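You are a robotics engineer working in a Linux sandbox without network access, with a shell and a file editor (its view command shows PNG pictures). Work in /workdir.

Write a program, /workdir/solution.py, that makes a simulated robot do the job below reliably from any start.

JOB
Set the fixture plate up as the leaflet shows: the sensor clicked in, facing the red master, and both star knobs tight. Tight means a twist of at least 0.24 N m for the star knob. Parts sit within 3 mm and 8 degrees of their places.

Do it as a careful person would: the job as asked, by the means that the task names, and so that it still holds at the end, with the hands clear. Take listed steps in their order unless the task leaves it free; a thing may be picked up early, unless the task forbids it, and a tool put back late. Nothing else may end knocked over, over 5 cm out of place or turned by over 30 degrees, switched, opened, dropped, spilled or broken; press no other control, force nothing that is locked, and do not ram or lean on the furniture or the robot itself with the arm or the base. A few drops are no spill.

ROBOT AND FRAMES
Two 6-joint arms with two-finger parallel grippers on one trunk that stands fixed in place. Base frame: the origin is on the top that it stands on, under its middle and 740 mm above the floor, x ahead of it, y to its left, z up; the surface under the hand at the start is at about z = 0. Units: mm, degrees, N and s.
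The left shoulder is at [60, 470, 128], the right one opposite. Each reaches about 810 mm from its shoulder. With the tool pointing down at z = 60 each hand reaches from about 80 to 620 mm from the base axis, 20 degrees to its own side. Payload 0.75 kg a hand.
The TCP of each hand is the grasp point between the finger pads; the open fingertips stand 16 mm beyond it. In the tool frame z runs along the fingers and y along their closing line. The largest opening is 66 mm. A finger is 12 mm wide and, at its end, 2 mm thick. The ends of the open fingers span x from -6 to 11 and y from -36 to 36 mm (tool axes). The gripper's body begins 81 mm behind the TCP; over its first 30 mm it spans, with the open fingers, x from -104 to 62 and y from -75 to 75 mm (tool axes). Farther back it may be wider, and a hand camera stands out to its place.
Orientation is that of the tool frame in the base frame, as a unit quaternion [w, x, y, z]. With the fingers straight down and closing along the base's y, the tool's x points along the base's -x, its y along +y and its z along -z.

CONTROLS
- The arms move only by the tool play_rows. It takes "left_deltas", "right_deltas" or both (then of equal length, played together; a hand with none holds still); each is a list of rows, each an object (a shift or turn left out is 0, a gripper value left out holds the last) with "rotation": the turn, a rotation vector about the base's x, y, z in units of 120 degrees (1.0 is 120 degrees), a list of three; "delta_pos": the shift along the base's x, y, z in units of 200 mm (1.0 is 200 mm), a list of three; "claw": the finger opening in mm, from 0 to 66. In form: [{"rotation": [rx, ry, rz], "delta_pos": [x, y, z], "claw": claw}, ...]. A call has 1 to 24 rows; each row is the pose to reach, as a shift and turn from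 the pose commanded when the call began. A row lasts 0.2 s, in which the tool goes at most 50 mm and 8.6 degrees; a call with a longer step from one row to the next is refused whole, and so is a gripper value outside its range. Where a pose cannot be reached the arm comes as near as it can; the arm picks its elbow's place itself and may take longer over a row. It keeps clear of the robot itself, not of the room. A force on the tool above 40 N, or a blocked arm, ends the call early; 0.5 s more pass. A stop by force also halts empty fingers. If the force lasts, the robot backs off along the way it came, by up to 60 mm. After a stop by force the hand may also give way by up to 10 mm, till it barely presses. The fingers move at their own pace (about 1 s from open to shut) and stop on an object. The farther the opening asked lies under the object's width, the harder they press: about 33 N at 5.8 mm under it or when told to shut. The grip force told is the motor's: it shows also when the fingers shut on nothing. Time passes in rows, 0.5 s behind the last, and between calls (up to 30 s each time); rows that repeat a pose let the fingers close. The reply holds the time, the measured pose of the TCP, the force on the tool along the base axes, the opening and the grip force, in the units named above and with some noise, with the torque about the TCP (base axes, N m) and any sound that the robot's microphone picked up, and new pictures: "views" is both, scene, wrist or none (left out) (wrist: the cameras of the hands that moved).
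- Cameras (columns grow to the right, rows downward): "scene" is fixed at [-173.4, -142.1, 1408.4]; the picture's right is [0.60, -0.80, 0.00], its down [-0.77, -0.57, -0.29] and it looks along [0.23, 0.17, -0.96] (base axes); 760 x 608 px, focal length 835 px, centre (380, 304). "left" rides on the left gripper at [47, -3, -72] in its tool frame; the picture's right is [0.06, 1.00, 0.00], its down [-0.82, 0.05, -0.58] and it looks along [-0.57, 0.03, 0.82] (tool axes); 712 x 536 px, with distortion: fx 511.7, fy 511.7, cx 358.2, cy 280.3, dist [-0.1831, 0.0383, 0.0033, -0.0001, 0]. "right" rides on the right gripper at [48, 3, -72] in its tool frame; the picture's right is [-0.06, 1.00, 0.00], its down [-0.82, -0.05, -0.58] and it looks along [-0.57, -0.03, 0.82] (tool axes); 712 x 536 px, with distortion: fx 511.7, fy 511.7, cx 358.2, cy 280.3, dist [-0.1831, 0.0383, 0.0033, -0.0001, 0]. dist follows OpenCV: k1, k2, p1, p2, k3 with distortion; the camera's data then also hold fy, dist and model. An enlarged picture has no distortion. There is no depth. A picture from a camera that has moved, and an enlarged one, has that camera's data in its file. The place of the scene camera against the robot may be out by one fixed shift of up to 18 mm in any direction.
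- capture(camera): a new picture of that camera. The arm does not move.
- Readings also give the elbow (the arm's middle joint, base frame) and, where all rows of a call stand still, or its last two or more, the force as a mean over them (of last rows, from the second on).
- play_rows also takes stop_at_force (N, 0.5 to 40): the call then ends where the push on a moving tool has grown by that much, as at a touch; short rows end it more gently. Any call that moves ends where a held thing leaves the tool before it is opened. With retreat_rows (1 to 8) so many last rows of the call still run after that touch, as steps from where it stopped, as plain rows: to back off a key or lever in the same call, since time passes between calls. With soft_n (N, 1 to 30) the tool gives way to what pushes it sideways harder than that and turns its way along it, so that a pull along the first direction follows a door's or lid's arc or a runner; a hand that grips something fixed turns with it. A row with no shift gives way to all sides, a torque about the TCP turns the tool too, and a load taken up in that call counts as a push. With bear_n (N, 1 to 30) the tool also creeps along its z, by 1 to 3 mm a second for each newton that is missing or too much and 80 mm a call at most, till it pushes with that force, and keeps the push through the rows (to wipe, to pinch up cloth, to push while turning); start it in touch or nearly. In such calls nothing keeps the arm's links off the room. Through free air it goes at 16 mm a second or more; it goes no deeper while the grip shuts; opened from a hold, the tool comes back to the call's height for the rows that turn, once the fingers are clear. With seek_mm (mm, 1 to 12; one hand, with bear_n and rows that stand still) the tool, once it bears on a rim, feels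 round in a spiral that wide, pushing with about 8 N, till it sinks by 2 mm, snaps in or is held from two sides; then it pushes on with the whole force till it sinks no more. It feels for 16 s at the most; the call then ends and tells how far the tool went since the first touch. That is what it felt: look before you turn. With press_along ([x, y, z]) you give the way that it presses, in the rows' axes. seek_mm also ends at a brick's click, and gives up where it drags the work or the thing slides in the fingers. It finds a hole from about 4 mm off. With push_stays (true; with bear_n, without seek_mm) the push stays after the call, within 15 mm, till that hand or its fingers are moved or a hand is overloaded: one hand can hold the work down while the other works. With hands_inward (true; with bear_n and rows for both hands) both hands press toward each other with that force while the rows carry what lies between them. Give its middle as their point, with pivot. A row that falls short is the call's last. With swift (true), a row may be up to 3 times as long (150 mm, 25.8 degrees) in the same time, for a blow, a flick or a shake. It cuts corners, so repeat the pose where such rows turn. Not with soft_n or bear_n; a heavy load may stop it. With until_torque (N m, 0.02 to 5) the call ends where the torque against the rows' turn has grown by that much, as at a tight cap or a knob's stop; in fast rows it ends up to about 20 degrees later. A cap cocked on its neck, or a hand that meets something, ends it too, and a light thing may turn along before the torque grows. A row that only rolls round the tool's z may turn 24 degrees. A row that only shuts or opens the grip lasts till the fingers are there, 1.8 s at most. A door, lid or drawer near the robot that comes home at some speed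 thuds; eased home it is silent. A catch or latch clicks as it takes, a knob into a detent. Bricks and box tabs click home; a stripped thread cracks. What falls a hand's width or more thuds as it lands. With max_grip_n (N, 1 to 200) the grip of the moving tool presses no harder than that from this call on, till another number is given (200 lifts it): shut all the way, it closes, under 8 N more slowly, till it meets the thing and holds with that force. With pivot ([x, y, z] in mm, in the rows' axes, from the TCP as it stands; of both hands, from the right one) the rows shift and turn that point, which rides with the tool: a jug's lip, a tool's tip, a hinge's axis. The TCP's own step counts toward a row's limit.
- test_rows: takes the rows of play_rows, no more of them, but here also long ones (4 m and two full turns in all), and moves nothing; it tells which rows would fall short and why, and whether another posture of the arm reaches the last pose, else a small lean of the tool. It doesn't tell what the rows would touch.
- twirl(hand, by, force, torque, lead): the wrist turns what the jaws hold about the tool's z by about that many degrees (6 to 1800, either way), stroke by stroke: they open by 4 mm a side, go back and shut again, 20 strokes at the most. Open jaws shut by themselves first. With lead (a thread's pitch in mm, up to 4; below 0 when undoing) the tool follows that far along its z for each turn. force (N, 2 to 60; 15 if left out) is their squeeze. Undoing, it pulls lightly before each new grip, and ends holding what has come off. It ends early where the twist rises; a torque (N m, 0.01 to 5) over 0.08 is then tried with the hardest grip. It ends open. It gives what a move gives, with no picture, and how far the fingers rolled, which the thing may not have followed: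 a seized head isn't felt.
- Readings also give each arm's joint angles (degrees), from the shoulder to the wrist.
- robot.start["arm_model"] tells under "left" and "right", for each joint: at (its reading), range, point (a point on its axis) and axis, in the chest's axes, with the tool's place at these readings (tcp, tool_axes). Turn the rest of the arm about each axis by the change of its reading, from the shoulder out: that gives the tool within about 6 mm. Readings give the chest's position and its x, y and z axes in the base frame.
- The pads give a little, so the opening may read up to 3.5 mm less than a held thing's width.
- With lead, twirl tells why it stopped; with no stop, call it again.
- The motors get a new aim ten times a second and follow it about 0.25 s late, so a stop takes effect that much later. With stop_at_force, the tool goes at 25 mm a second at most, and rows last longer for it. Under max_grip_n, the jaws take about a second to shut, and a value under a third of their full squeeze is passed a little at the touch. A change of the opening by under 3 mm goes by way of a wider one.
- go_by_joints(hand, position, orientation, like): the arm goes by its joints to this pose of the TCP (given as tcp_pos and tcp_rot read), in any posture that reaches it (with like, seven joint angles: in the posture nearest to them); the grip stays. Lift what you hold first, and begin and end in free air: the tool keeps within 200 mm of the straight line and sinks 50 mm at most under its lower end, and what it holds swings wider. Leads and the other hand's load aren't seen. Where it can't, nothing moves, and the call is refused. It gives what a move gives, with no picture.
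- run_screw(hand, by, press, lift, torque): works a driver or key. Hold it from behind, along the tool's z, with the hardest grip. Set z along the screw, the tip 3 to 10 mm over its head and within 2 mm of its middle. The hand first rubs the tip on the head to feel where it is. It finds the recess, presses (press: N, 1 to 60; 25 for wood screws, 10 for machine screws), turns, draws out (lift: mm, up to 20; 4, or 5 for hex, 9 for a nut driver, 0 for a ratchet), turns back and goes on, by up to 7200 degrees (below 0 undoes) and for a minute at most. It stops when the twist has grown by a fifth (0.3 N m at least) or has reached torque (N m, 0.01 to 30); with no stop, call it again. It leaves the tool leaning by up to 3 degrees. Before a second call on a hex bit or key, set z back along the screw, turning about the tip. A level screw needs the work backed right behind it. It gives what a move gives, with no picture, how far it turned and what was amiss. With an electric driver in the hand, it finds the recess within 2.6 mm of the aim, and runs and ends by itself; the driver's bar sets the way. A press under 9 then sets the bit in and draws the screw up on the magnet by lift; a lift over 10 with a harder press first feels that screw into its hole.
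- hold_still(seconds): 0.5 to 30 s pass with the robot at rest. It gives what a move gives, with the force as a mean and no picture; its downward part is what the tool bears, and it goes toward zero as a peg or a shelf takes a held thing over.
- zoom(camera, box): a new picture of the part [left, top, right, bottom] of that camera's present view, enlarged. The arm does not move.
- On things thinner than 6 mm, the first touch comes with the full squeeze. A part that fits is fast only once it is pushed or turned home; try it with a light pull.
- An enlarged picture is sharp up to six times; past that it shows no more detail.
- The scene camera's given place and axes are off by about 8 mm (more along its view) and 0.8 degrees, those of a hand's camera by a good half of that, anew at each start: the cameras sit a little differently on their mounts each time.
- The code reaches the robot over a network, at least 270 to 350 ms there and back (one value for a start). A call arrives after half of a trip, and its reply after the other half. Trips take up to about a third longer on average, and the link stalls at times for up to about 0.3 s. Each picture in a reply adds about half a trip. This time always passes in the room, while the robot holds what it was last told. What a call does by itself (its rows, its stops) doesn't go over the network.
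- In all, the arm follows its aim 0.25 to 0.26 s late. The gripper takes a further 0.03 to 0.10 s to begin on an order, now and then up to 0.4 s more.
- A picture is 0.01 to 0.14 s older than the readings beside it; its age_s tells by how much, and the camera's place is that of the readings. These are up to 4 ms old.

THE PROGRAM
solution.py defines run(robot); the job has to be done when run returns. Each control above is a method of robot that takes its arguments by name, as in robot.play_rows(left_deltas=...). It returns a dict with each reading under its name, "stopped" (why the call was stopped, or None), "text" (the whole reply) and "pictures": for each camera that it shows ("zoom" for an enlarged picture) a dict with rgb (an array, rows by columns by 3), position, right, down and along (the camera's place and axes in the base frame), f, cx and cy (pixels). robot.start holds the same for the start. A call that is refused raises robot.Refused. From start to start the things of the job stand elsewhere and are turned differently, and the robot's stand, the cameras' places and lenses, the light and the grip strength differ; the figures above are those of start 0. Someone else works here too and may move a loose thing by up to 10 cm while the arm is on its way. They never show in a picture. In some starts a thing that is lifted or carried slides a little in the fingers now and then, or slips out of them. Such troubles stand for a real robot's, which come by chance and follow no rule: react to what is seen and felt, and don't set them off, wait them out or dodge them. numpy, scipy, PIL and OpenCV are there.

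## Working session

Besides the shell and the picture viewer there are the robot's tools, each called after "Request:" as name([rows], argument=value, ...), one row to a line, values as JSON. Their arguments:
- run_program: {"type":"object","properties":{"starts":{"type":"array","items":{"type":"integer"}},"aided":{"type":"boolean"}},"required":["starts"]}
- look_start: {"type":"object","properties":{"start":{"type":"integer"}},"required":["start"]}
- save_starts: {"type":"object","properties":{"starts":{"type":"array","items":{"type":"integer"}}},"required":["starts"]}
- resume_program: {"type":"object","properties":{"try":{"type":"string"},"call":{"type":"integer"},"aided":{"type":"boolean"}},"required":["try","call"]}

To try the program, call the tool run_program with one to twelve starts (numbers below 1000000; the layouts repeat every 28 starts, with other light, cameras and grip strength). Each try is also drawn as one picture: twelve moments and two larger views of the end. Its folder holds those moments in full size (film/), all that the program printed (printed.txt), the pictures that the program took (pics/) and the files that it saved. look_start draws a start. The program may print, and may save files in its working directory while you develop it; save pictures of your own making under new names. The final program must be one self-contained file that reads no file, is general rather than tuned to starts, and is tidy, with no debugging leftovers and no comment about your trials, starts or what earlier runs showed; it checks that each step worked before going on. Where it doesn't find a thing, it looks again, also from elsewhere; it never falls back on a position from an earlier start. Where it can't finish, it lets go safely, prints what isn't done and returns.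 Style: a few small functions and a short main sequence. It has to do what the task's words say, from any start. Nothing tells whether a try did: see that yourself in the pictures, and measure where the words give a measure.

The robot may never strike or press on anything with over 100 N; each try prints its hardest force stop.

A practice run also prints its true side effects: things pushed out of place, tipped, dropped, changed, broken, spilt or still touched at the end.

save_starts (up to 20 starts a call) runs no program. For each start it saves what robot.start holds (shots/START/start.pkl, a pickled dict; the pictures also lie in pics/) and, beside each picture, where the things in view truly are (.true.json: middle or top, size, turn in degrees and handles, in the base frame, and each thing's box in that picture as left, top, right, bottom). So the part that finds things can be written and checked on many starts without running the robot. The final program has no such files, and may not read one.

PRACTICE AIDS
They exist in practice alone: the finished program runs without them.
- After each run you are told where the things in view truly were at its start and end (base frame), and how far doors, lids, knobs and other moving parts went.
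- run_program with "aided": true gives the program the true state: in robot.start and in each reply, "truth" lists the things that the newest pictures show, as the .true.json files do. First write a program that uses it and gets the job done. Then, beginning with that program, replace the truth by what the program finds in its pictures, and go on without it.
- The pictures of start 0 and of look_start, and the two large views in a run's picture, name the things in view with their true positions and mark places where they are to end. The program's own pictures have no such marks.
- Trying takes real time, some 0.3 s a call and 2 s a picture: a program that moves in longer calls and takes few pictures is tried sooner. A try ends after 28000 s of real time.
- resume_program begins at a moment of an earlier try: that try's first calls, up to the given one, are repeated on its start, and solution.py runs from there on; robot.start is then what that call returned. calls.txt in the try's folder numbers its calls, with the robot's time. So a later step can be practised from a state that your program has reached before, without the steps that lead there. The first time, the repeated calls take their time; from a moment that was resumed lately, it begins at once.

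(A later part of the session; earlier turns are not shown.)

```bash
cd /workdir; ls; ls src dev runs; wc -l src/*; cat src/a_core.py src/d_parts.py
```

```text
dev
pics
runs
shots
solution.py
src
start0
tmp
dev:
base0.py
base1.py
build.sh
cal1.py
cal2.py
cal3.py
cal4.py
cal5.py
fake.py
kin0.py
lag.py
lib.py
logger.py
meas.py
meas2.py
meas3.py
meas4.py
meas5.py
meas6.py
mkstate.py
mont.py
photo.py
r_out.py
r_survey.py
r_try.py
show.py
state.py
t_ba.py
t_ba2.py
t_ba3.py
t_ba4.py
t_cal.py
t_cal2.py
t_col.py
t_find.py
t_leaf.py
t_path.py
t_plan.py
t_play.py
t_show.py
tab.py
truth.py
vw.py

runs:
002_start1
003_start1
005_start0
005_start10
005_start11
005_start12
005_start2
005_start3
005_start4
005_start5
005_start6
005_start7
005_start8
005_start9
006_start1
007_start0
007_start11
008_start11
009_start11
010_start0
011_start0
012_start0
013_start0
013_start13
013_start3
013_start30
013_start37
013_start42
013_start5
013_start7
014_start0
014_start3
014_start30
014_start37
014_start42
014_start7
015_start0
016_start0
017_start0
018_start0

src:
a_core.py
b_kin.py
c_shape.py
d_models.py
d_parts.py
e_view.py
f_arm.py
g_room.py
h_calibrate.py
i_survey.py
j_colours.py
k_search.py
m_plan.py
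n_handle.py
   95 src/a_core.py
   52 src/b_kin.py
  119 src/c_shape.py
   31 src/d_models.py
  103 src/d_parts.py
  133 src/e_view.py
   93 src/f_arm.py
   89 src/g_room.py
  129 src/h_calibrate.py
   46 src/i_survey.py
   38 src/j_colours.py
  154 src/k_search.py
  148 src/m_plan.py
   94 src/n_handle.py
 1324 total
"""Sets up the housing fixture plate as its leaflet shows.

Lengths are in mm and angles in degrees. A pose is a 4 x 4 matrix in the base frame.
"""
import functools
import itertools
from dataclasses import dataclass, field

import cv2
import numpy as np
from scipy.linalg import block_diag
from scipy.optimize import least_squares
from scipy.spatial import ConvexHull
from scipy.spatial.transform import Rotation

UP = np.array([0.0, 0.0, 1.0])
HANDS = ("left", "right")


class Trouble(Exception):
    """A step did not work; the message says what was seen or felt."""


# ---------------------------------------------------------------- poses

def shift(x=0.0, y=0.0, z=0.0):
    x, y, z = np.broadcast_arrays(x, y, z)
    out = np.tile(np.eye(4), x.shape + (1, 1))
    out[..., :3, 3] = np.stack([x, y, z], -1)
    return out


def turn(axis, degrees):
    i, j = {"x": (1, 2), "y": (2, 0), "z": (0, 1)}[axis]
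    angle = np.radians(degrees)
    out = np.tile(np.eye(4), np.shape(angle) + (1, 1))
    out[..., i, i] = out[..., j, j] = np.cos(angle)
    out[..., j, i], out[..., i, j] = np.sin(angle), -np.sin(angle)
    return out


def pose(position, rotation_vector=(0, 0, 0)):
    out = shift(*position)
    out[:3, :3] = Rotation.from_rotvec(rotation_vector, degrees=True).as_matrix()
    return out


def inverse(frame):
    return np.linalg.inv(frame)


def apply(frame, points):
    return points @ np.swapaxes(frame[..., :3, :3], -1, -2) + (
        frame[..., None, :3, 3] if frame.ndim > 2 else frame[:3, 3])


def norm(vectors):
    return np.linalg.norm(vectors, axis=-1)


def unit(vectors):
    return vectors / (norm(vectors)[..., None] + 1e-12)


def difference(goal, frame):
    """The shift and the turn, in base axes, that take frame to goal."""
    spin = Rotation.from_matrix(goal[:3, :3] @ frame[:3, :3].T).as_rotvec(degrees=True)
    return goal[:3, 3] - frame[:3, 3], spin


def moved(frame, by=(0, 0, 0), spin=(0, 0, 0)):
    """The frame shifted and turned about its own origin, in base axes."""
    out = pose(frame[:3, 3] + by, spin)
    out[:3, :3] = out[:3, :3] @ frame[:3, :3]
    return out


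def raised(frame, height):
    return shift(z=height) @ frame


def wrap(angle, period=360.0):
    return (angle + period / 2) % period - period / 2


def heading(frame):
    return np.degrees(np.arctan2(frame[..., 1, 0], frame[..., 0, 0]))


def lean(frame):
    """The angle between the frame's z and the vertical."""
    return np.degrees(np.arccos(np.clip(frame[..., 2, 2], -1, 1)))


TOOL_DOWN = turn("y", 180)


# ---------------------------------------------------------------- the parts

@dataclass(eq=False)
class Kind:
    """A kind of part. Its frame is the one that it has on the plate, with the origin on its seat."""
    name: str
    shape: Shape
    colours: str  # its main colour, then others that show on it
    undersides: list  # directions that can point down when it rests on the table
    grips: list = ()  # where the fingers can take it: middle, closing direction, width, cost
    turns: int = 1  # how many turns about its z leave it looking the same

    def symmetries(self):
        return turn("z", np.arange(self.turns) * 360 / self.turns)

    def rests(self):
        """Its poses on the table with its middle over the origin, upright first."""
        normals, out = ConvexHull(self.shape.corners).equations[:, :3], []
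        for side in self.undersides:
            frame = np.eye(4)
            frame[:3, :3] = Rotation.align_vectors([-UP], [normals[(normals @ side).argmax()]])[0].as_matrix()
            middle = apply(frame, self.shape.middle)
            out.append(shift(-middle[0], -middle[1], -apply(frame, self.shape.corners)[:, 2].min()) @ frame)
        return np.array(out)


X, Y, Z = np.eye(3)
ROUND = 24


def stem(end, base):
    """A peg of 8 mm from height base to its chamfered end."""
    return turned((4, base), (4, end + 1.3 * np.sign(base - end)), (2.7, end))


def locator(name, colour, web):
    solids = [box(-12, 0, -12, 22, 0, 21), box(0, 22, -12, 0, 0, 21),
              np.vstack([oblong(-12, 0, -12, 9.5, 21), oblong(-12, -2, -12, 9.5, 24)]),
              np.vstack([oblong(0, 9.5, -12, 0, 21), oblong(0, 9.5, -12, -2, 24)])]
    if web:
        solids.append(np.vstack([prism([(0, 0), (side, 0), (0, side)], 0, top) for side, top in ((13.8, 17), (11, 21))]))
    shape = Shape([Solid(corners) for corners in solids],
                  [ring(3.3, z, x, y)[::way] for x, y in ((15, -5.5), (-5.5, 15)) for z, way in ((21, 1), (0, -1))])
    return Kind(name, shape, colour, [-Z, Z, -X, -Y, X + Y],
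                [((5, -6, 11), X, 34, 0), ((-6, 5, 11), Y, 34, 0), ((-4, -4, 12), Z, 24, 1),
                 ((-6, 13, 12), X, 12, 4), ((13, -6, 12), Y, 12, 4)][:3 if web else 5])


PIN = Kind("rest pin", Shape([Solid(turned((8, 0), (8, 11.1), (7.1, 12))), Solid(stem(-12, 0))]),
           "brass", [-Z, Z, X], [((0, 0, 6), Y, 16, 0), ((0, 0, 9), Y, 16, 1)], ROUND)
POST = Kind("heel post", Shape([Solid(turned((9, 0), (9, 31.2), (8.2, 32))), Solid(stem(-12, 0)),
                                Solid(stem(42, 32))]),
            "light dark", [-Z, X], [((0, 0, 18), Y, 18, 0), ((0, 0, 26), Y, 18, 1), ((0, 0, 8), Y, 18, 1)], ROUND)
ORANGE = locator("orange corner locator", "orange", True)
BLUE = locator("blue corner locator", "blue", False)
HOLDER = Kind("sensor holder",
              Shape([Solid(box(-12, 12, -25, 25, 0, 16, 2)), Solid(box(8.5, 11.5, -14, 14, 16, 27.3))],
                    [ring(3.3, z, 0, y)[::way] for y in (19, -19) for z, way in ((16, 1), (0, -1))]
                    + [oblong(-6.9, 6.9, -12.4, 12.4, 16)]),
              "dark light", [-Z, X, -X, Y, -Y, Z - X / 2], [((0, 0, 9), X, 24, 0), ((0, 0, 9), Y, 50, 0.5)])
SENSOR = Kind("sensor",
              Shape([Solid(box(-6.5, 6.5, -12, 12, 0, 33.2, 1)),
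                     Solid(turned((4, 33.2), (4, 40.6), (3.4, 41.2))),
                     Solid(box(-2, 2, -10, -6, 33.2, 34.4))],
                    [np.array([(-6.5, 8, 13), (-6.5, -8, 13), (-6.5, -8, 25), (-6.5, 8, 25)])]),
              "green light dark red orange", [-Z, X, -X, Y, -Y], [((0, 0, 26), Y, 24, 0), ((0, 0, 18), Y, 24, 0), ((0, 0, 28), X, 13, 1)])
MASTER = Kind("master",
              Shape([Solid(prism([(-40, 40), (-40, -51), (-36, -55), (36, -55), (40, -51), (40, 51), (36, 55),
                                  (-25, 55)], 0, 19.6)),
                     Solid(turned((8, 19.6), (8, 32))), Solid(turned((14, 32), (14, 50), (12, 52)))],
                    [oblong(-34, -22.5, -23, 23, 19.6)], step=3),
              "red orange dark light", [-Z], [((0, 0, 42), turn("z", angle)[:3, 0], 28, 0) for angle in range(0, 180, 15)])
STRAP = Kind("clamp strap",
             Shape([Solid(prism([(-40, -9), (-38, -11), (16, -11), (36, -6), (36, 6), (16, 11), (-38, 11), (-40, 9)],
                                0, 11.9))],
                   [ring(4.6, z, x)[::way] for x in (0, -30) for z, way in ((11.9, 1), (0, -1))]),
             "dark light", [-Z, Y], [((-6, 0, 6), Y, 22, 0), ((-25, 0, 6), Y, 22, 1), ((8, 0, 6), Y, 22, 1), ((-15, 0, 6), Z, 12, 1)])
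KNOB = Kind("star knob",
            Shape([Solid(turned((8.5, 0), (8.5, 13))), Solid(turned((13, 13), (13, 24), (12, 25)))]
                  + [Solid(turned((5, 13), (5, 24), (4, 25), x=x, y=y, sides=12))
                     for x, y, _ in ring(11, sides=6)], [ring(7, 25.3)]),
            "dark red light", [-Z, Z, Y], [((0, 0, 19), Y, 28, 0)], 6)
RACK = Kind("pin rack", Shape([Solid(box(-100, 100, -22, 22, 0, 17, 2))], step=4), "light dark", [-Z], turns=2)
KINDS_BY_CLARITY = [RACK, MASTER, ORANGE, BLUE, SENSOR, PIN, STRAP, HOLDER, KNOB, POST]
LEAFLET = Shape([Solid(np.vstack([oblong(-6, 193, -212, 212), oblong(147, 193, -212, 212, 265)]))], step=10)

SENSOR_SEAT = 4.0
# The leaflet's steps: what goes where on the plate.
STEPS = [
    [(PIN, shift(x, y)) for x, y in ((24, 42), (-24, 42), (0, -42))],
    [(ORANGE, shift(-41.5, 56.5) @ turn("z", 270))]
    + [(BLUE, shift(41.5 * x, 56.5 * y) @ turn("z", yaw)) for x, y, yaw in ((-1, -1, 0), (1, -1, 90), (1, 1, 180))],
    [(HOLDER, shift(62))],
    [(SENSOR, shift(62, 0, SENSOR_SEAT))],
    [(POST, shift(0, y)) for y in (102, -102)],
    [(MASTER, shift(z=12))],
    [(STRAP, shift(0, 72 * side, 32) @ turn("z", -90 * side)) for side in (1, -1)],
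    [(KNOB, shift(0, y, 44)) for y in (72, -72)],
]
```

```bash
cd /workdir; cat src/f_arm.py src/g_room.py
```

```text
# ---------------------------------------------------------------- arms

OPEN = 66


class Arm:
    """One arm. It reads its poses with errors; the poses that go in and out of here are true ones."""

    def __init__(self, robot, hand):
        start = robot.start
        self.robot, self.hand = robot, hand
        self.shoulder = np.add(start["chest position"], start["arm_model"][hand]["point"][1])
        self.mount = inverse(read_pose(start, hand)) @ camera_pose(start["pictures"][hand])
        self.errors = NO_ERRORS
        self.load = None
        self.take(start)

    def take(self, reply):
        self.reply, self.read = reply, read_pose(reply, self.hand)
        self.joints = solve_joints(self.shoulder, self.read)
        self.width = reply[self.hand + "_width"]
        self.force = np.array(reply[self.hand + "_contact_force"])
        return reply

    @property
    def tool(self):
        return chain(self.shoulder, self.joints, self.errors)[2]

    def camera(self, joints, errors):
        return chain(self.shoulder, joints, errors)[2] @ moved(self.mount, errors[6:9], errors[9:12])

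    def joints_for(self, tool):
        aim = tool
        for _ in range(5):
            joints = solve_joints(self.shoulder, aim)
            aim = aim @ inverse(chain(self.shoulder, joints, self.errors)[2]) @ tool
        return joints

    def rough_joints(self, tool):
        return solve_joints(self.shoulder + self.errors[12:15], tool) - self.errors[:6]

    def play(self, poses, claw=None, **options):
        """Plays one row for each pose. They count from where the hand is, so its lag is made up for."""
        rows = []
        for aim in chain(self.shoulder, self.joints_for(np.array(poses)))[2]:
            by, spin = difference(aim, self.read)
            rows.append({"delta_pos": (by / 200).tolist(), "rotation": (spin / 120).tolist()})
        if claw is not None:
            rows[0]["claw"] = float(claw)
        return self.take(self.robot.play_rows(**{self.hand + "_deltas": rows}, **options))

    def line(self, goal, step=40.0):
        by, spin = difference(goal, self.tool)
        count = int(max(norm(by) / step, norm(spin) / 7)) + 1
        return [moved(self.tool, by * share, spin * share) for share in np.arange(1, count + 1) / count]

    def joint_path(self, stops):
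        legs = [np.linspace(a, b, int((np.abs(b - a) / [1.5, 1.5, 2, 4, 3, 4]).max()) + 2)[1:]
                for a, b in zip(stops, stops[1:])]
        return chain(self.shoulder, np.vstack([stops[0], *legs]), self.errors)[2]

    def follow(self, path, claw=None):
        """Goes along a path of closely spaced poses."""
        while len(path):
            rows, last = [], self.tool
            while len(path) and len(rows) < 24:
                steps = [difference(there, last) for there in path[:12]]
                near = [norm(by) < 46 and norm(spin) < 8 for by, spin in steps] + [False]
                count = near.index(False)
                last = path[count - 1] if count else moved(last, steps[0][0] / 2, steps[0][1] / 2)
                rows.append(last)
                path = path[count:]
            if self.play(rows, claw)["stopped"]:
                raise Trouble(f"the {self.hand} arm was stopped on its way: {self.reply['stopped']}")

    def look(self):
        """A picture from the hand's camera with the arm at rest."""
        picture = self.play([self.tool], views="wrist")["pictures"][self.hand]
        joints = solve_joints(self.shoulder, camera_pose(picture) @ inverse(self.mount))
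        view = View(picture, self.camera(joints, self.errors))
        view.arm, view.joints, view.opening = self, joints, self.width
        return view


def place_view(view):
    """Gives a view its camera's pose by the arm's errors, and masks the fingers in it."""
    arm = view.arm
    view.pose = arm.camera(view.joints, arm.errors)
    tool = chain(arm.shoulder, view.joints, arm.errors)[2]
    view.blind = view.border | cv2.dilate(view.outline(fingers(round(view.opening)), tool), np.ones((9, 9)))
    return view


# ---------------------------------------------------------------- getting about

class Room:
    """What stands on the table, and the ways that the arms can take between those things."""

    def __init__(self, robot):
        self.arms = [Arm(robot, hand) for hand in HANDS]
        self.robot_parts = [(TRUNK, np.eye(4))] + [(ARM_FOOT, shift(*arm.shoulder[:2])) for arm in self.arms]
        self.fixed = [(UNSEEN, np.eye(4))]
        self.plate = None
        self.parts = []
        self.working = None
        self.random = np.random.default_rng(0)

    def obstacles(self, without=()):
        return self.robot_parts + self.fixed + [(part.kind.shape, part.pose) for part in self.parts
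                                                if part not in without and part.pose is not None]

    def space(self, shape, poses, without=(), cap=25.0):
        """The room, up to cap, that a shape has at each of these poses; the table does not count."""
        return np.min([gap(shape, poses, *other, cap) for other in self.obstacles(without)], 0)

    def hand_space(self, tools, opening, without=(), cap=20.0):
        """The room for the hand at each of these poses. Its body needs more than its fingers."""
        body = np.minimum(self.space(GRIPPER_BODY, tools, without, cap + 5),
                          apply(tools, GRIPPER_BODY.corners)[..., 2].min(1))
        return np.minimum(body - 5, self.space(fingers(round(opening)), tools, without, cap))

    def is_free(self, arm, path, opening):
        """Whether a path keeps well clear of everything; at its ends it may be as close as they are."""
        room = np.minimum(self.hand_space(path, opening), path[:, 2, 3] - 20)
        if arm.load:
            room = np.minimum(room, self.space(arm.load.kind.shape, path @ arm.load.in_hand))
        gone = np.cumsum(np.r_[0, norm(np.diff(path[:, :3, 3], axis=0))])
        needed = np.minimum(room[0] + 0.15 * gone, room[-1] + 0.15 * (gone[-1] - gone)) - 3
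        return (room > np.minimum(needed, 16)).all()

    def paths(self, arm, goal):
        """Ways to the goal by the joints: the direct one, then ever higher and wider ones."""
        start, end = arm.joints, arm.joints_for(goal)
        yield arm.joint_path([start, end])
        for attempt in range(200):
            stops = [arm.joints_for(raised(tool, (25, 50, 90, 140)[attempt % 4])) for tool in (arm.tool, goal)]
            stops.insert(1, np.mean(stops, 0))
            stray = self.random.normal(size=(3, 6)) * [0.1, 0.3, 0.3, 0.1, 0.3, 0.1] * min(attempt // 4 * 8, 80)
            stops = np.clip(stops + stray * [[0.4], [1], [0.4]], JOINT_LOW, JOINT_HIGH)
            yield arm.joint_path([start, *stops, end])

    def travel(self, arm, goal, claw=None):
        """Takes the hand through free air to the goal; the other arm makes way first."""
        if self.working not in (None, arm):
            self.park(self.working)
        for path in self.paths(arm, goal):
            if self.is_free(arm, path, max(arm.width, claw or 0)):
                self.working = arm
                return arm.follow(path[1:], claw)
        raise Trouble(f"the {arm.hand} arm has no free way to {goal[:3, 3].round()}")

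    def park(self, arm):
        side = np.sign(arm.shoulder[1])
        self.working = arm
        self.travel(arm, shift(arm.shoulder[0] + 290, arm.shoulder[1] + 30 * side, 230) @ TOOL_DOWN)
        self.working = None

    def viewpoints(self, arm, targets, distances, count=600, steepest=40):
        """Random free poses from which the arm's camera sees one of the targets above its fingers."""
        draw = self.random.uniform
        axes = (turn("z", draw(-180, 180, count)) @ turn("y", 47 - draw(0, steepest, count))
                @ turn("x", draw(-20, 20, count)) @ TOOL_DOWN)
        back = arm.mount[:3, 3] + np.outer(draw(*distances, count), unit(arm.mount[:3, :3] @ [0, -0.22, 1]))
        tools = shift(*self.random.choice(targets, count).T) @ axes @ shift(*-back.T)
        tools = tools[joint_room(arm.joints_for(tools)) > 4]
        return tools[self.hand_space(tools, OPEN) > 15] if len(tools) else tools

    def look_from(self, arm, tool):
        self.travel(arm, tool, OPEN)
        return place_view(arm.look())


def travel_order(arm, tools):
    """The poses in an order that keeps the joints' way short."""
    joints, here, left = arm.joints_for(np.array(tools)), arm.joints, list(range(len(tools)))
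    while left:
        nearest = min(left, key=lambda i: np.abs(joints[i] - here).max())
        left.remove(nearest)
        here = joints[nearest]
        yield tools[nearest]
```

```bash
cd /workdir; cat src/m_plan.py src/n_handle.py dev/r_try.py
```

```text
# ---------------------------------------------------------------- planning moves

STAND_OFF = 55  # how far short of its grip the hand stops to look
SPARE = 9  # how much wider than a part the fingers open beside it
STOP_COST = 6  # for putting a part down to grip it anew


@dataclass
class Move:
    """An arm takes a part from start to end, with its tool at hold in the part's frame."""
    cost: float
    arm: Arm
    part: Part
    start: np.ndarray
    end: np.ndarray
    hold: np.ndarray
    width: float
    final: bool


@functools.lru_cache(maxsize=None)
def holds(kind):
    """The tool's possible poses in the part's frame, the part's width between the fingers, and a cost for each."""
    rows = []
    for (middle, closing, width, cost), side in itertools.product(kind.grips, (1, -1) if kind.turns % 2 else (1,)):
        across = side * np.array(closing)
        along = X if abs(across[2]) > 0.5 else -Z
        frame = shift(*middle)
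        frame[:3, :3] = np.array([np.cross(across, along), across, along]).T
        rows += [(frame @ turn("y", angle) @ shift(-PAD_MIDDLE, 0, -depth), width, cost + (depth / 9) ** 2)
                 for angle in np.arange(0, 360, 7.5) for depth in (2, 5, 8, 11)]
    poses, widths, costs = map(np.array, zip(*rows))
    clear = gap(GRIPPER_BODY, poses, kind.shape, np.eye(4), 6) > 5
    for width in set(widths):
        own = widths == width
        clear[own] &= gap(fingers(width + 6), poses[own], kind.shape, np.eye(4), 1) > 0.8
    return poses[clear], widths[clear], costs[clear]


def posture_costs(arm, tools):
    """How awkward each of these poses is for the arm and its camera; infinite where it cannot work there."""
    room = np.min([joint_room(arm.rough_joints(poses)) + extra for poses, extra in (
        (tools, 0), (tools @ shift(z=-STAND_OFF), 2), (raised(tools, 40), 2))], 0)
    forearm = tools[:, :2, 3] - WRIST_TO_TCP * tools[:, :2, 2] - arm.shoulder[:2]
    share = np.clip(forearm @ -arm.shoulder[:2] / norm(forearm) ** 2, 0, 1)
    from_trunk = norm(arm.shoulder[:2] + share[:, None] * forearm)
    slant = 180 - lean(tools @ arm.mount)
    costs = ((180 - lean(tools)) / 25) ** 2 + (np.maximum(slant - 35, 0) / 25) ** 2 + np.maximum(14 - room, 0) / 4
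    return np.where((room > 3) & (from_trunk > 85), costs, np.inf)


def grip_costs(room, kind, wheres):
    """For each arm, pose of the part and hold: how hard it is to have the hand there, if nothing is in the way."""
    poses, _, hold_costs = holds(kind)
    up = np.einsum("wi,hij->whj", wheres[:, 2], poses)
    where, hold = np.nonzero((up[..., 2] < -0.6) & (np.abs(up[..., 1]) < 0.3))
    tools = wheres[where] @ poses[hold]
    tips = fingers(0).corners[fingers(0).corners[:, 2] > 0]
    over_table = (tools[:, 2, :3] @ tips.T).min(1) + tools[:, 2, 3] - 18 * np.abs(tools[:, 2, 1])
    common = np.where(over_table > 0.5, np.maximum(3 - over_table, 0), np.inf) + 30 * np.abs(tools[:, 2, 1])
    costs = np.full((len(room.arms), *up.shape[:2]), np.inf)
    costs[:, where, hold] = [common + hold_costs[hold] / 2 + posture_costs(arm, tools) for arm in room.arms]
    return costs


def crowding_costs(room, part, tools, widths):
    """What the things round these poses of the hand add to their costs."""
    space = np.zeros(len(tools))
    for width in set(widths):
        space[widths == width] = room.hand_space(tools[widths == width], width + SPARE, [part], 4)
    return np.where(space > 0.3, (4 - space) ** 2 / 3, np.inf)


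def free_spots(room, part):
    """Clear places on the table where the part can be put down: two for both arms, and one near each."""
    cells = grid((70, -330), (470, 330), 0, 10).reshape(-1, 3)
    space = np.full(len(cells), 100.0)
    for shape, at in room.obstacles([part]):
        for solid, z in itertools.product(shape.solids, (3, 18, 40)):
            space = np.minimum(space, solid.distance(apply(inverse(at), cells + z * UP)))
    space -= part.kind.shape.radius
    reach = np.array([norm(cells[:, :2] - arm.shoulder[:2]) for arm in room.arms])
    spots = []
    for distance in (reach.max(0), reach.max(0), *np.abs(reach - 380) + 380):
        merit = np.where(space > 8, np.minimum(space, 35) - 0.25 * np.maximum(distance - 450, 0), -np.inf)
        if np.isfinite(merit.max()):
            spots.append(cells[merit.argmax()])
            space[norm(cells - spots[-1]) < 60] = 0
    return spots


def rests_at(kind, spots):
    return [shift(*spot) @ turn("z", yaw) @ rest for spot in spots for rest in kind.rests
            for yaw in np.arange(0, 360 / (kind.turns if abs(rest[2, 2]) > 0.99 else 1), 22.5)]


def cheapest(costs, at_ends, between):
    """The cost of getting from each pose to an end, with two stops at most. costs is by arm, pose and hold."""
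    to_go = at_ends
    for _ in range(2):
        onward = (costs + (costs + to_go[:, None]).min(1, keepdims=True)).min((0, 2))
        to_go = np.where(between, onward + STOP_COST, at_ends)
    return to_go[:, None]


def plan_move(room, parts, goals, stops=()):
    """The first move on the best way that brings one of these like parts to one of the goals, or None.

    The hand's room is checked only for those grips that lie on the best ways so far."""
    kind, (poses, widths, _) = parts[0].kind, holds(parts[0].kind)
    wheres = np.array([*(part.pose for part in parts), *goals, *stops])[:, None] @ kind.symmetries
    role = np.repeat(["start", "goal", "stop"], [len(parts), len(goals), len(stops)])
    table = grip_costs(room, kind, wheres.reshape(-1, 4, 4)).reshape(2, len(wheres), kind.turns, -1)
    if kind is KNOB:
        table[:, role == "goal"] += np.where(poses[:, 2, 2] < -0.999, 0, np.inf)
    unchecked = np.ones(table.shape[1:], bool)
    while True:
        costs = table.min(2)
        so_far, to_go = (cheapest(costs, np.where(role == end, 0, np.inf), role == "stop") for end in ("start", "goal"))
        rest = np.minimum(so_far + (costs + to_go).min(1, keepdims=True), to_go + (costs + so_far).min(1, keepdims=True))
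        through = np.where(unchecked, (table + rest[:, :, None]).min(0), np.inf)
        total = costs[:, :len(parts), None] + (costs + to_go)[:, None]
        if not np.isfinite(total.min()):
            return None
        if through.min() > total.min() + 1e-6:
            break
        best = np.argpartition(through.ravel(), 60)[:60]
        where, symmetry, hold = np.unravel_index(best[unchecked.ravel()[best]], unchecked.shape)
        owners = np.where(where < len(parts), where, -1)
        for owner in set(owners):
            w, s, h = (index[owners == owner] for index in (where, symmetry, hold))
            table[:, w, s, h] += crowding_costs(room, parts[owner] if owner >= 0 or len(parts) == 1 else None,
                                                wheres[w, s] @ poses[h], widths[h])
        unchecked[where, symmetry, hold] = False
    hand, start, end, hold = np.unravel_index(total.argmin(), total.shape)
    return Move(total.min(), room.arms[hand], parts[start],
                *(wheres[i, table[hand, i, :, hold].argmin()] for i in (start, end)),
                poses[hold], widths[hold], role[end] == "goal")


def best_move(room, parts, goals):
    """The best move that brings one of the parts to one of the goals, or to a stop on the way; else None."""
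    moves = [plan_move(room, parts, goals)]
    if not moves[0] or moves[0].cost > STOP_COST + 3:
        moves += [plan_move(room, [part], goals, rests_at(part.kind, free_spots(room, part))) for part in parts]
    return min(filter(None, moves), key=lambda move: move.cost, default=None)


# ---------------------------------------------------------------- handling parts

def creep(arm, goal, tolerance=0.7):
    """Brings the tool to a goal nearby in ever shorter steps, as the joints stick and slip."""
    way = arm.tool[:3, 3] - goal[:3, 3]
    for left in (24, 12, 6, 3, 1.5, 0, 0, 0, 0, 0):
        if left < 0.7 * norm(way):
            aim = moved(goal, unit(way) * left)
            if left < 3 and norm(difference(goal, arm.tool)[1]) < 1.2:
                aim[:3, :3] = arm.tool[:3, :3]
            arm.play(arm.line(aim, 12))
            log('creep', left, *difference(arm.tool, moved(goal, unit(way) * left)), arm.force)
            if not left and norm(difference(goal, arm.tool)[0]) < tolerance:
                break


def blockers_near(room, where, without):
    return [(shape, at) for shape, at in room.obstacles(without)
            if norm(apply(at, shape.middle) - where[:3, 3]) < shape.radius + 80]


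def sight(room, arm, part):
    """Measures a loose part from close by."""
    view = place_view(arm.look())
    fit = fit_edges(part.kind.shape, part.pose, [view], [3, 3, 1, 1, 1, 4], (20, 12, 8, 5, 3, 2, 2),
                    blockers=blockers_near(room, part.pose, [part]))
    log('sight', fit.score, fit.samples, *difference(fit.pose, part.pose), view=view, items=[(part.kind.shape, fit.pose)])
    return fit


def measure_load(arm, view):
    part = arm.load
    fit = fit_edges(part.kind.shape, arm.tool @ part.in_hand, [view], [2, 0.4, 1.5, 0.7, 3, 0.7], (20, 12, 8, 5, 3, 2, 2),
                    arm.tool[:3, :3])
    log('load', fit.score, fit.samples, *difference(inverse(arm.tool) @ fit.pose, part.in_hand), view=view,
        items=[(part.kind.shape, fit.pose)])
    part.in_hand = inverse(arm.tool) @ fit.pose


def take(room, move):
    arm, part = move.arm, move.part
    grip = inverse(part.pose) @ move.start @ move.hold
    room.travel(arm, part.pose @ grip @ shift(z=-STAND_OFF), OPEN)
    part.pose = sight(room, arm, part).pose
    arm.play(arm.line(part.pose @ grip @ shift(z=-30)), move.width + SPARE)
    part.pose = sight(room, arm, part).pose
    creep(arm, part.pose @ grip)
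    arm.play([arm.tool] * 7, 0)
    log('grip', arm.width, arm.reply[arm.hand + '_grasp_force'], *difference(arm.tool, part.pose @ grip), arm.force)
    held = inverse(arm.tool) @ part.pose @ grip @ inverse(move.hold)
    nominal = inverse(move.hold)
    held[1, 3] = nominal[1, 3]
    part.in_hand, part.pose, arm.load = held, None, part
    arm.play(arm.line(raised(arm.tool, 35), 12))
    measure_load(arm, place_view(arm.look()))


def seat(room, move, entry, force=12):
    arm, part = move.arm, move.part
    room.travel(arm, raised(move.end, entry + 25) @ inverse(part.in_hand))
    arm.play(arm.line(raised(move.end, entry + 14) @ inverse(part.in_hand)))
    view = place_view(arm.look())
    measure_load(arm, view)
    plate = fit_edges(PLATE, room.plate, [view], [1.5, 1.5, 0.7, 0.2, 0.2, 0.3], (12, 8, 5, 3, 2, 2),
                      blockers=[(part.kind.shape, arm.tool @ part.in_hand)] + [(p.kind.shape, p.pose) for p in room.parts if p.pose is not None])
    end = plate.pose @ inverse(room.plate) @ move.end
    log('plate', plate.score, plate.samples, *difference(end, move.end), view=view, items=[(PLATE, plate.pose)])
    goal = end @ inverse(part.in_hand)
    creep(arm, raised(goal, entry + 1.5), 0.5)
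    if part.kind is KNOB:
        return goal
    for depth in (0, 1.5, 3, 4.5):
        arm.play([moved(arm.tool, raised(goal, entry - depth)[:3, 3] - arm.tool[:3, 3])])
        log('enter', depth, *difference(arm.tool, raised(goal, entry - depth)), arm.force)
    r = arm.play([arm.tool] * 12, bear_n=force, press_along=[0, 0, -1])
    log('bear', *difference(arm.tool, goal), arm.force, r['stopped'], r['text'])
    if arm.tool[2, 3] > goal[2, 3] + 2.5:
        r = arm.play([arm.tool] * 4, bear_n=force, seek_mm=4, press_along=[0, 0, -1])
        log('seek', *difference(arm.tool, goal), arm.force, r['stopped'], r['text'])
    return goal


def let_go(room, move):
    arm, part = move.arm, move.part
    arm.play([arm.tool] * 3, move.width + SPARE)
    part.pose, arm.load = move.end, None
    arm.play(arm.line(arm.tool @ shift(z=-STAND_OFF), 15))
    arm.play([arm.tool] * 2, OPEN)
    view = place_view(arm.look())
    fit = fit_edges(part.kind.shape, part.pose, [view], [1, 1, 4, 2, 2, 2], (20, 12, 8, 5, 3, 2, 2),
                    blockers=blockers_near(room, part.pose, [part]))
    log('placed', fit.score, fit.samples, *difference(fit.pose, part.pose), view=view, items=[(part.kind.shape, fit.pose)])
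ENTRY={PIN:12,ORANGE:11,BLUE:11,HOLDER:11,SENSOR:12,POST:12,MASTER:12,STRAP:20,KNOB:8}
def screw(room,m,goal):
    arm=m.arm
    r=arm.play([arm.tool]*4,bear_n=4);log('bear',*difference(arm.tool,goal),arm.force,arm.joints,r['text'])
    r=arm.play([arm.tool@turn('z',a) for a in np.arange(15,160-arm.joints[5],15)],bear_n=4);log('turn',*difference(arm.tool,goal),arm.force,arm.joints,r['text'])
    v=place_view(arm.look());log('look',view=v)
    for k in range(4):
        r=arm.take(arm.robot.twirl(hand=arm.hand,by=1080,lead=1.25,torque=0.35));log('twirl',*difference(arm.tool,goal),arm.force,arm.joints,arm.width,r['stopped'],r['text'])
        v=place_view(arm.look());log('look',view=v)
        if r['stopped']:break
def run(robot):
    robot.start=dict(START0,**robot.start) if 0 else robot.start
    room=restore(robot,0);loose=list(room.parts)
    for step in STEPS[:2]:
        for k,s in step:
            p=next(p for p in loose if p.kind is k);p.pose=room.plate@s;loose.remove(p)
    for step in STEPS[2:]:
        todo=[(k,room.plate@s) for k,s in step]
        while todo:
            kind=todo[0][0];m=best_move(room,[p for p in loose if p.kind is kind],[g for k,g in todo if k is kind])
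            log('==',kind.name,m.arm.hand,m.cost,m.start[:3,3],m.end[:3,3],180-lean(m.end@m.hold),inverse(m.hold)[:3,3])
            if not m.final:return
            if kind is KNOB:m.end=min(m.end@turn('z',np.arange(0,360,10)),key=lambda e:abs(m.arm.joints_for(e@m.hold)[5]+145))
            take(room,m);g=seat(room,m,ENTRY[kind])
            if kind is KNOB:screw(room,m,g)
            let_go(room,m)
            loose.remove(m.part);todo=[(k,g) for k,g in todo if norm(g[:3,3]-m.end[:3,3])>1]
```

```bash
cd /workdir; cat runs/018_start0/log.txt | cut -c1-260 | grep -v creep; cat runs/018_start0/printed.txt | tail -20; ls runs/018_start0 | head -50
```

```text
== sensor holder left 2.84 [235.5 492.3 1.6] [369.4 -4.3 32.0] 7.50 [1.3 -0.0 19.9]
sight 0.80 261 [0.1 -2.4 -0.3] [-0.3 -0.1 0.1] #1
sight 0.79 261 [-0.2 0.3 0.1] [0.1 -0.0 0.0] #2
grip 23.10 33.00 [-0.4 0.3 -0.5] [0.2 0.0 0.2] [-0.2 0.5 2.3]
load 0.84 203 [-0.2 -0.2 -0.1] [0.3 -0.2 -0.8] #3
load 0.77 203 [-0.1 0.5 -0.1] [0.1 -0.6 -0.1] #4
plate 0.60 66 [-1.1 -0.8 0.2] [-0.0 -0.0 -0.1] #5
enter 0 [-1.2 -2.6 0.9] [-0.8 -0.7 -0.3] [7.2 -13.8 12.0]
enter 1.50 [-1.3 -2.5 2.3] [-1.1 -1.0 -0.3] [7.1 -17.0 12.9]
enter 3 [-1.3 -2.4 3.7] [-1.8 -1.0 -0.3] [7.8 -16.9 14.9]
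enter 4.50 [-1.2 -2.4 5.1] [-2.3 -1.1 -0.4] [5.9 -14.6 17.5]
bear [-1.2 -2.4 11.4] [-2.2 -1.1 -0.4] [6.0 -15.1 13.3] None left joints allow a turn about the tool's z of: [310.0, -30.0]
seek [0.2 -0.6 -1.6] [-0.9 1.5 -0.6] [1.9 -2.8 2.7] stopped in row 4 (left hand): it sank and bears again, or is held from two sides; the commanded pose is now the measured one left joints allow a turn about the tool's z of: [310.0, -30.0] | the left tool went
placed 0.71 225 [-0.6 -1.1 -0.1] [0.1 0.7 -0.3] #6
== sensor left 1.90 [267.5 427.0 -0.6] [369.4 -4.3 36.0] 7.50 [-0.9 -0.0 30.8]
sight 0.75 125 [-0.1 -0.5 0.6] [0.8 0.1 -0.3] #7
sight 0.79 126 [0.0 -0.2 0.7] [0.3 -0.0 -0.2] #8
grip 23.00 33.20 [-0.3 -0.2 -0.5] [-0.0 0.1 0.0] [0.3 0.9 3.5]
load 0.69 119 [0.2 0.0 0.1] [0.2 -0.4 -0.4] #9
load 0.69 117 [-0.3 0.1 -0.1] [-0.2 0.1 -0.1] #10
plate 0.36 152 [-0.0 0.1 1.0] [-0.0 -0.0 -0.1] #11
enter 0 [0.2 -0.1 1.2] [0.1 0.1 -0.4] [-0.2 0.5 0.9]
enter 1.50 [0.3 -0.0 0.0] [0.1 0.1 -0.4] [1.4 -2.1 1.4]
enter 3 [0.1 -0.3 0.8] [-0.1 0.2 -0.5] [1.8 -2.9 2.4]
enter 4.50 [-1.2 -0.2 -3.2] [0.0 0.3 -0.6] [3.4 -6.1 1.4]
bear [-1.2 -0.6 0.7] [-0.7 -0.2 -0.4] [-1.0 -0.8 14.6] None left joints allow a turn about the tool's z of: [50.0, -290.0] | heard: snap
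placed 0.73 114 [-0.4 -0.3 2.4] [0.1 -0.3 -0.2] #12
== heel post right 0.14 [225.3 59.4 11.8] [306.2 -105.5 32.0] 0.00 [2.5 0.0 20.0]
sight 0.80 195 [0.0 0.1 0.1] [0.2 -0.1 -0.7] #13
sight 0.73 191 [-0.1 -0.2 -0.1] [0.1 -0.0 -1.0] #14
grip 16.50 33.00 [0.4 0.1 -1.6] [0.3 -0.1 0.1] [2.4 4.2 4.3]
load 0.56 99 [0.2 -0.3 -0.7] [-0.8 -0.5 0.0] #15
load 0.54 102 [0.5 -0.0 0.2] [0.2 0.2 0.0] #16
plate 0.63 125 [0.0 -0.4 -0.2] [0.1 0.1 0.0] #17
enter 0 [0.2 0.2 1.1] [-0.5 0.3 -0.0] [-2.3 -4.8 -0.3]
enter 1.50 [1.1 1.3 2.3] [-0.2 0.1 -0.0] [-0.4 0.5 1.2]
enter 3 [1.3 2.1 3.5] [0.2 0.0 0.1] [0.0 1.1 13.2]
enter 4.50 [1.2 1.9 4.9] [0.7 -0.5 0.0] [0.5 0.9 16.4]
bear [1.2 1.9 12.4] [0.8 -0.5 0.0] [1.3 0.7 12.0] None right joints allow a turn about the tool's z of: [190.0, -160.0]
seek [-0.3 -0.8 1.3] [0.7 -0.4 0.6] [0.3 0.0 1.1] stopped in row 4 (right hand): it sank and bears again, or is held from two sides; the commanded pose is now the measured one right joints allow a turn about the tool's z of: [190.0, -160.0] | the right tool we
placed 0.67 193 [-0.1 -0.6 0.5] [-0.2 0.1 -0.2] #18
== heel post left 0.50 [160.6 332.7 11.7] [308.7 98.5 32.0] 7.50 [0.2 0.0 22.8]
sight 0.57 140 [-1.3 -1.9 0.6] [0.5 -0.3 -0.7] #19
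sight 0.59 152 [-0.2 -0.3 0.8] [0.3 0.2 -1.0] #20
grip 16.60 33.30 [-0.6 0.1 -1.4] [0.4 0.1 0.0] [-1.7 2.6 0.9]
load 0.58 105 [-0.8 -0.1 -0.6] [-0.5 -1.0 -0.1] #21
load 0.54 105 [0.3 0.3 -0.5] [0.2 -0.3 0.1] #22
plate 0.63 64 [0.0 -0.6 0.4] [0.0 -0.1 -0.1] #23
enter 0 [-0.5 0.5 1.4] [0.4 0.1 0.2] [-2.1 2.7 -0.2]
enter 1.50 [-0.0 -0.2 1.2] [0.2 0.0 0.2] [-2.4 2.7 1.0]
enter 3 [0.1 -0.8 1.9] [0.2 0.0 0.1] [-1.2 0.7 1.9]
enter 4.50 [0.1 -0.6 0.4] [0.1 0.0 0.2] [-0.9 0.9 1.8]
bear [0.3 -0.9 2.2] [-0.1 -0.1 0.2] [-3.6 4.2 11.8] None left joints allow a turn about the tool's z of: [280.0, -70.0]
placed 0.59 140 [0.4 -1.2 1.1] [0.0 0.0 -0.1] #24
== master right 0.07 [225.8 -363.4 -0.7] [307.4 -3.5 44.0] 0.00 [2.5 0.0 44.0]
sight 0.86 158 [0.1 0.1 0.4] [0.4 0.2 0.1] #25
sight 0.82 137 [-0.0 0.0 -0.0] [-0.0 -0.0 -0.0] #26
grip 27.50 33.10 [-1.2 -0.7 -0.8] [-0.3 0.3 0.1] [-1.6 -0.8 -0.3]
load 0.67 107 [-0.4 -0.1 -0.3] [-0.1 -0.2 -0.1] #27
load 0.66 107 [-0.4 -0.4 0.1] [-0.2 0.2 0.1] #28
plate 0.53 29 [0.2 -0.0 -0.1] [0.0 0.0 -0.0] #29
enter 0 [0.1 -0.4 1.8] [-0.8 0.7 -0.2] [4.3 6.3 -2.8]
enter 1.50 [0.8 0.4 3.2] [-0.5 0.4 -0.2] [4.3 7.7 -2.0]
enter 3 [0.7 0.5 3.0] [-0.1 0.3 -0.2] [4.4 7.9 3.9]
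enter 4.50 [0.3 0.3 4.0] [0.3 0.1 -0.2] [4.3 6.7 5.8]
bear [1.2 0.4 10.8] [1.3 -0.3 0.1] [2.2 3.5 10.7] None right joints allow a turn about the tool's z of: [110.0, -240.0]
seek [2.0 -2.0 4.5] [1.2 -0.3 -0.2] [-1.6 -3.7 -0.3] stopped in row 4 (right hand): it sank and bears again, or is held from two sides; the commanded pose is now the measured one right joints allow a turn about the tool's z of: [110.0, -240.0] | the right tool
placed 0.19 145 [0.5 1.6 -1.3] [1.1 -0.2 0.0] #30
== clamp strap right 3.81 [202.6 -162.9 -0.0] [306.5 -75.5 64.0] 0.00 [8.5 -0.0 17.0]
sight 0.80 149 [0.0 -0.1 0.2] [0.5 0.1 -0.1] #31
sight 0.80 147 [-0.1 0.1 -0.2] [-0.3 0.2 0.0] #32
grip 21.60 33.50 [1.4 1.2 -0.5] [-0.4 0.6 -0.4] [-2.3 -3.1 -0.2]
load 0.77 123 [-0.2 -0.1 0.0] [-0.1 -0.1 0.1] #33
load 0.78 123 [-0.8 0.2 0.2] [0.0 0.3 0.1] #34
plate 0.67 21 [-0.1 -0.0 -0.2] [0.0 0.0 0.0] #35
enter 0 [-0.8 -1.2 -1.1] [-0.7 0.4 0.2] [-0.7 -0.3 -2.8]
enter 1.50 [-0.8 -1.0 2.4] [-0.8 0.3 0.2] [-2.2 -4.1 -2.7]
enter 3 [-0.3 -0.3 3.9] [-0.7 0.4 0.2] [-3.0 -4.5 -1.6]
enter 4.50 [1.3 1.7 4.2] [-0.2 0.0 0.0] [-2.0 -3.7 3.6]
bear [1.5 1.4 19.0] [-0.1 -0.1 0.3] [-4.0 -6.9 13.4] None right joints allow a turn about the tool's z of: [20.0, -320.0]
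seek [0.6 0.4 -0.2] [0.5 -0.6 0.3] [-1.3 -1.0 1.2] stopped in row 4 (right hand): it sank and bears again, or is held from two sides; the commanded pose is now the measured one right joints allow a turn about the tool's z of: [20.0, -320.0] | the right tool we
placed 0.80 136 [0.4 0.3 -0.3] [-0.1 0.2 0.2] #36
== clamp strap left 9.23 [99.5 -112.9 -0.1] [308.3 68.5 64.0] 0.00 [8.5 -0.0 17.0]
sight 0.78 170 [-0.8 1.0 1.2] [-0.1 0.9 -0.2] #37
sight 0.79 160 [-0.3 -0.2 0.4] [0.3 -0.1 0.0] #38
grip 21.30 32.90 [-0.8 1.3 -1.8] [1.0 0.1 0.3] [-0.9 7.6 1.0]
load 0.69 126 [-0.4 0.2 -0.4] [0.2 0.2 -0.1] #39
    take(room,m);g=seat(room,m,ENTRY[kind])
                   ~~~~^^^^^^^^^^^^^^^^^^^^
  File "solution.py", line 1292, in seat
    room.travel(arm, raised(move.end, entry + 25) @ inverse(part.in_hand))
    ~~~~~~~~~~~^^^^^^^^^^^^^^^^^^^^^^^^^^^^^^^^^^^^^^^^^^^^^^^^^^^^^^^^^^^
  File "solution.py", line 684, in travel
    return arm.follow(path[1:], claw)
           ~~~~~~~~~~^^^^^^^^^^^^^^^^
  File "solution.py", line 608, in follow
    if self.play(rows, claw)["stopped"]:
       ~~~~~~~~~^^^^^^^^^^^^
  File "solution.py", line 585, in play
    return self.take(self.robot.play_rows(**{self.hand + "_deltas": rows}, **options))
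                     ~~~~~~~~~~~~~~~~~~~~^^^^^^^^^^^^^^^^^^^^^^^^^^^^^^^^^^^^^^^^^^^^
           ~~~~~~~~~~~~^^
Refused: row 1 steps farther than a row can; nothing moved
calls.txt
film
film.png
log.txt
pics
printed.txt
solution.py
v001.pkl
v001.png
v002.pkl
v002.png
v003.pkl
v003.png
v004.pkl
v004.png
v005.pkl
v005.png
v006.pkl
v006.png
v007.pkl
v007.png
v008.pkl
v008.png
v009.pkl
v009.png
v010.pkl
v010.png
v011.pkl
v011.png
v012.pkl
v012.png
v013.pkl
v013.png
v014.pkl
v014.png
v015.pkl
v015.png
v016.pkl
v016.png
v017.pkl
v017.png
v018.pkl
v018.png
v019.pkl
v019.png
v020.pkl
v020.png
v021.pkl
v021.png
v022.pkl
```

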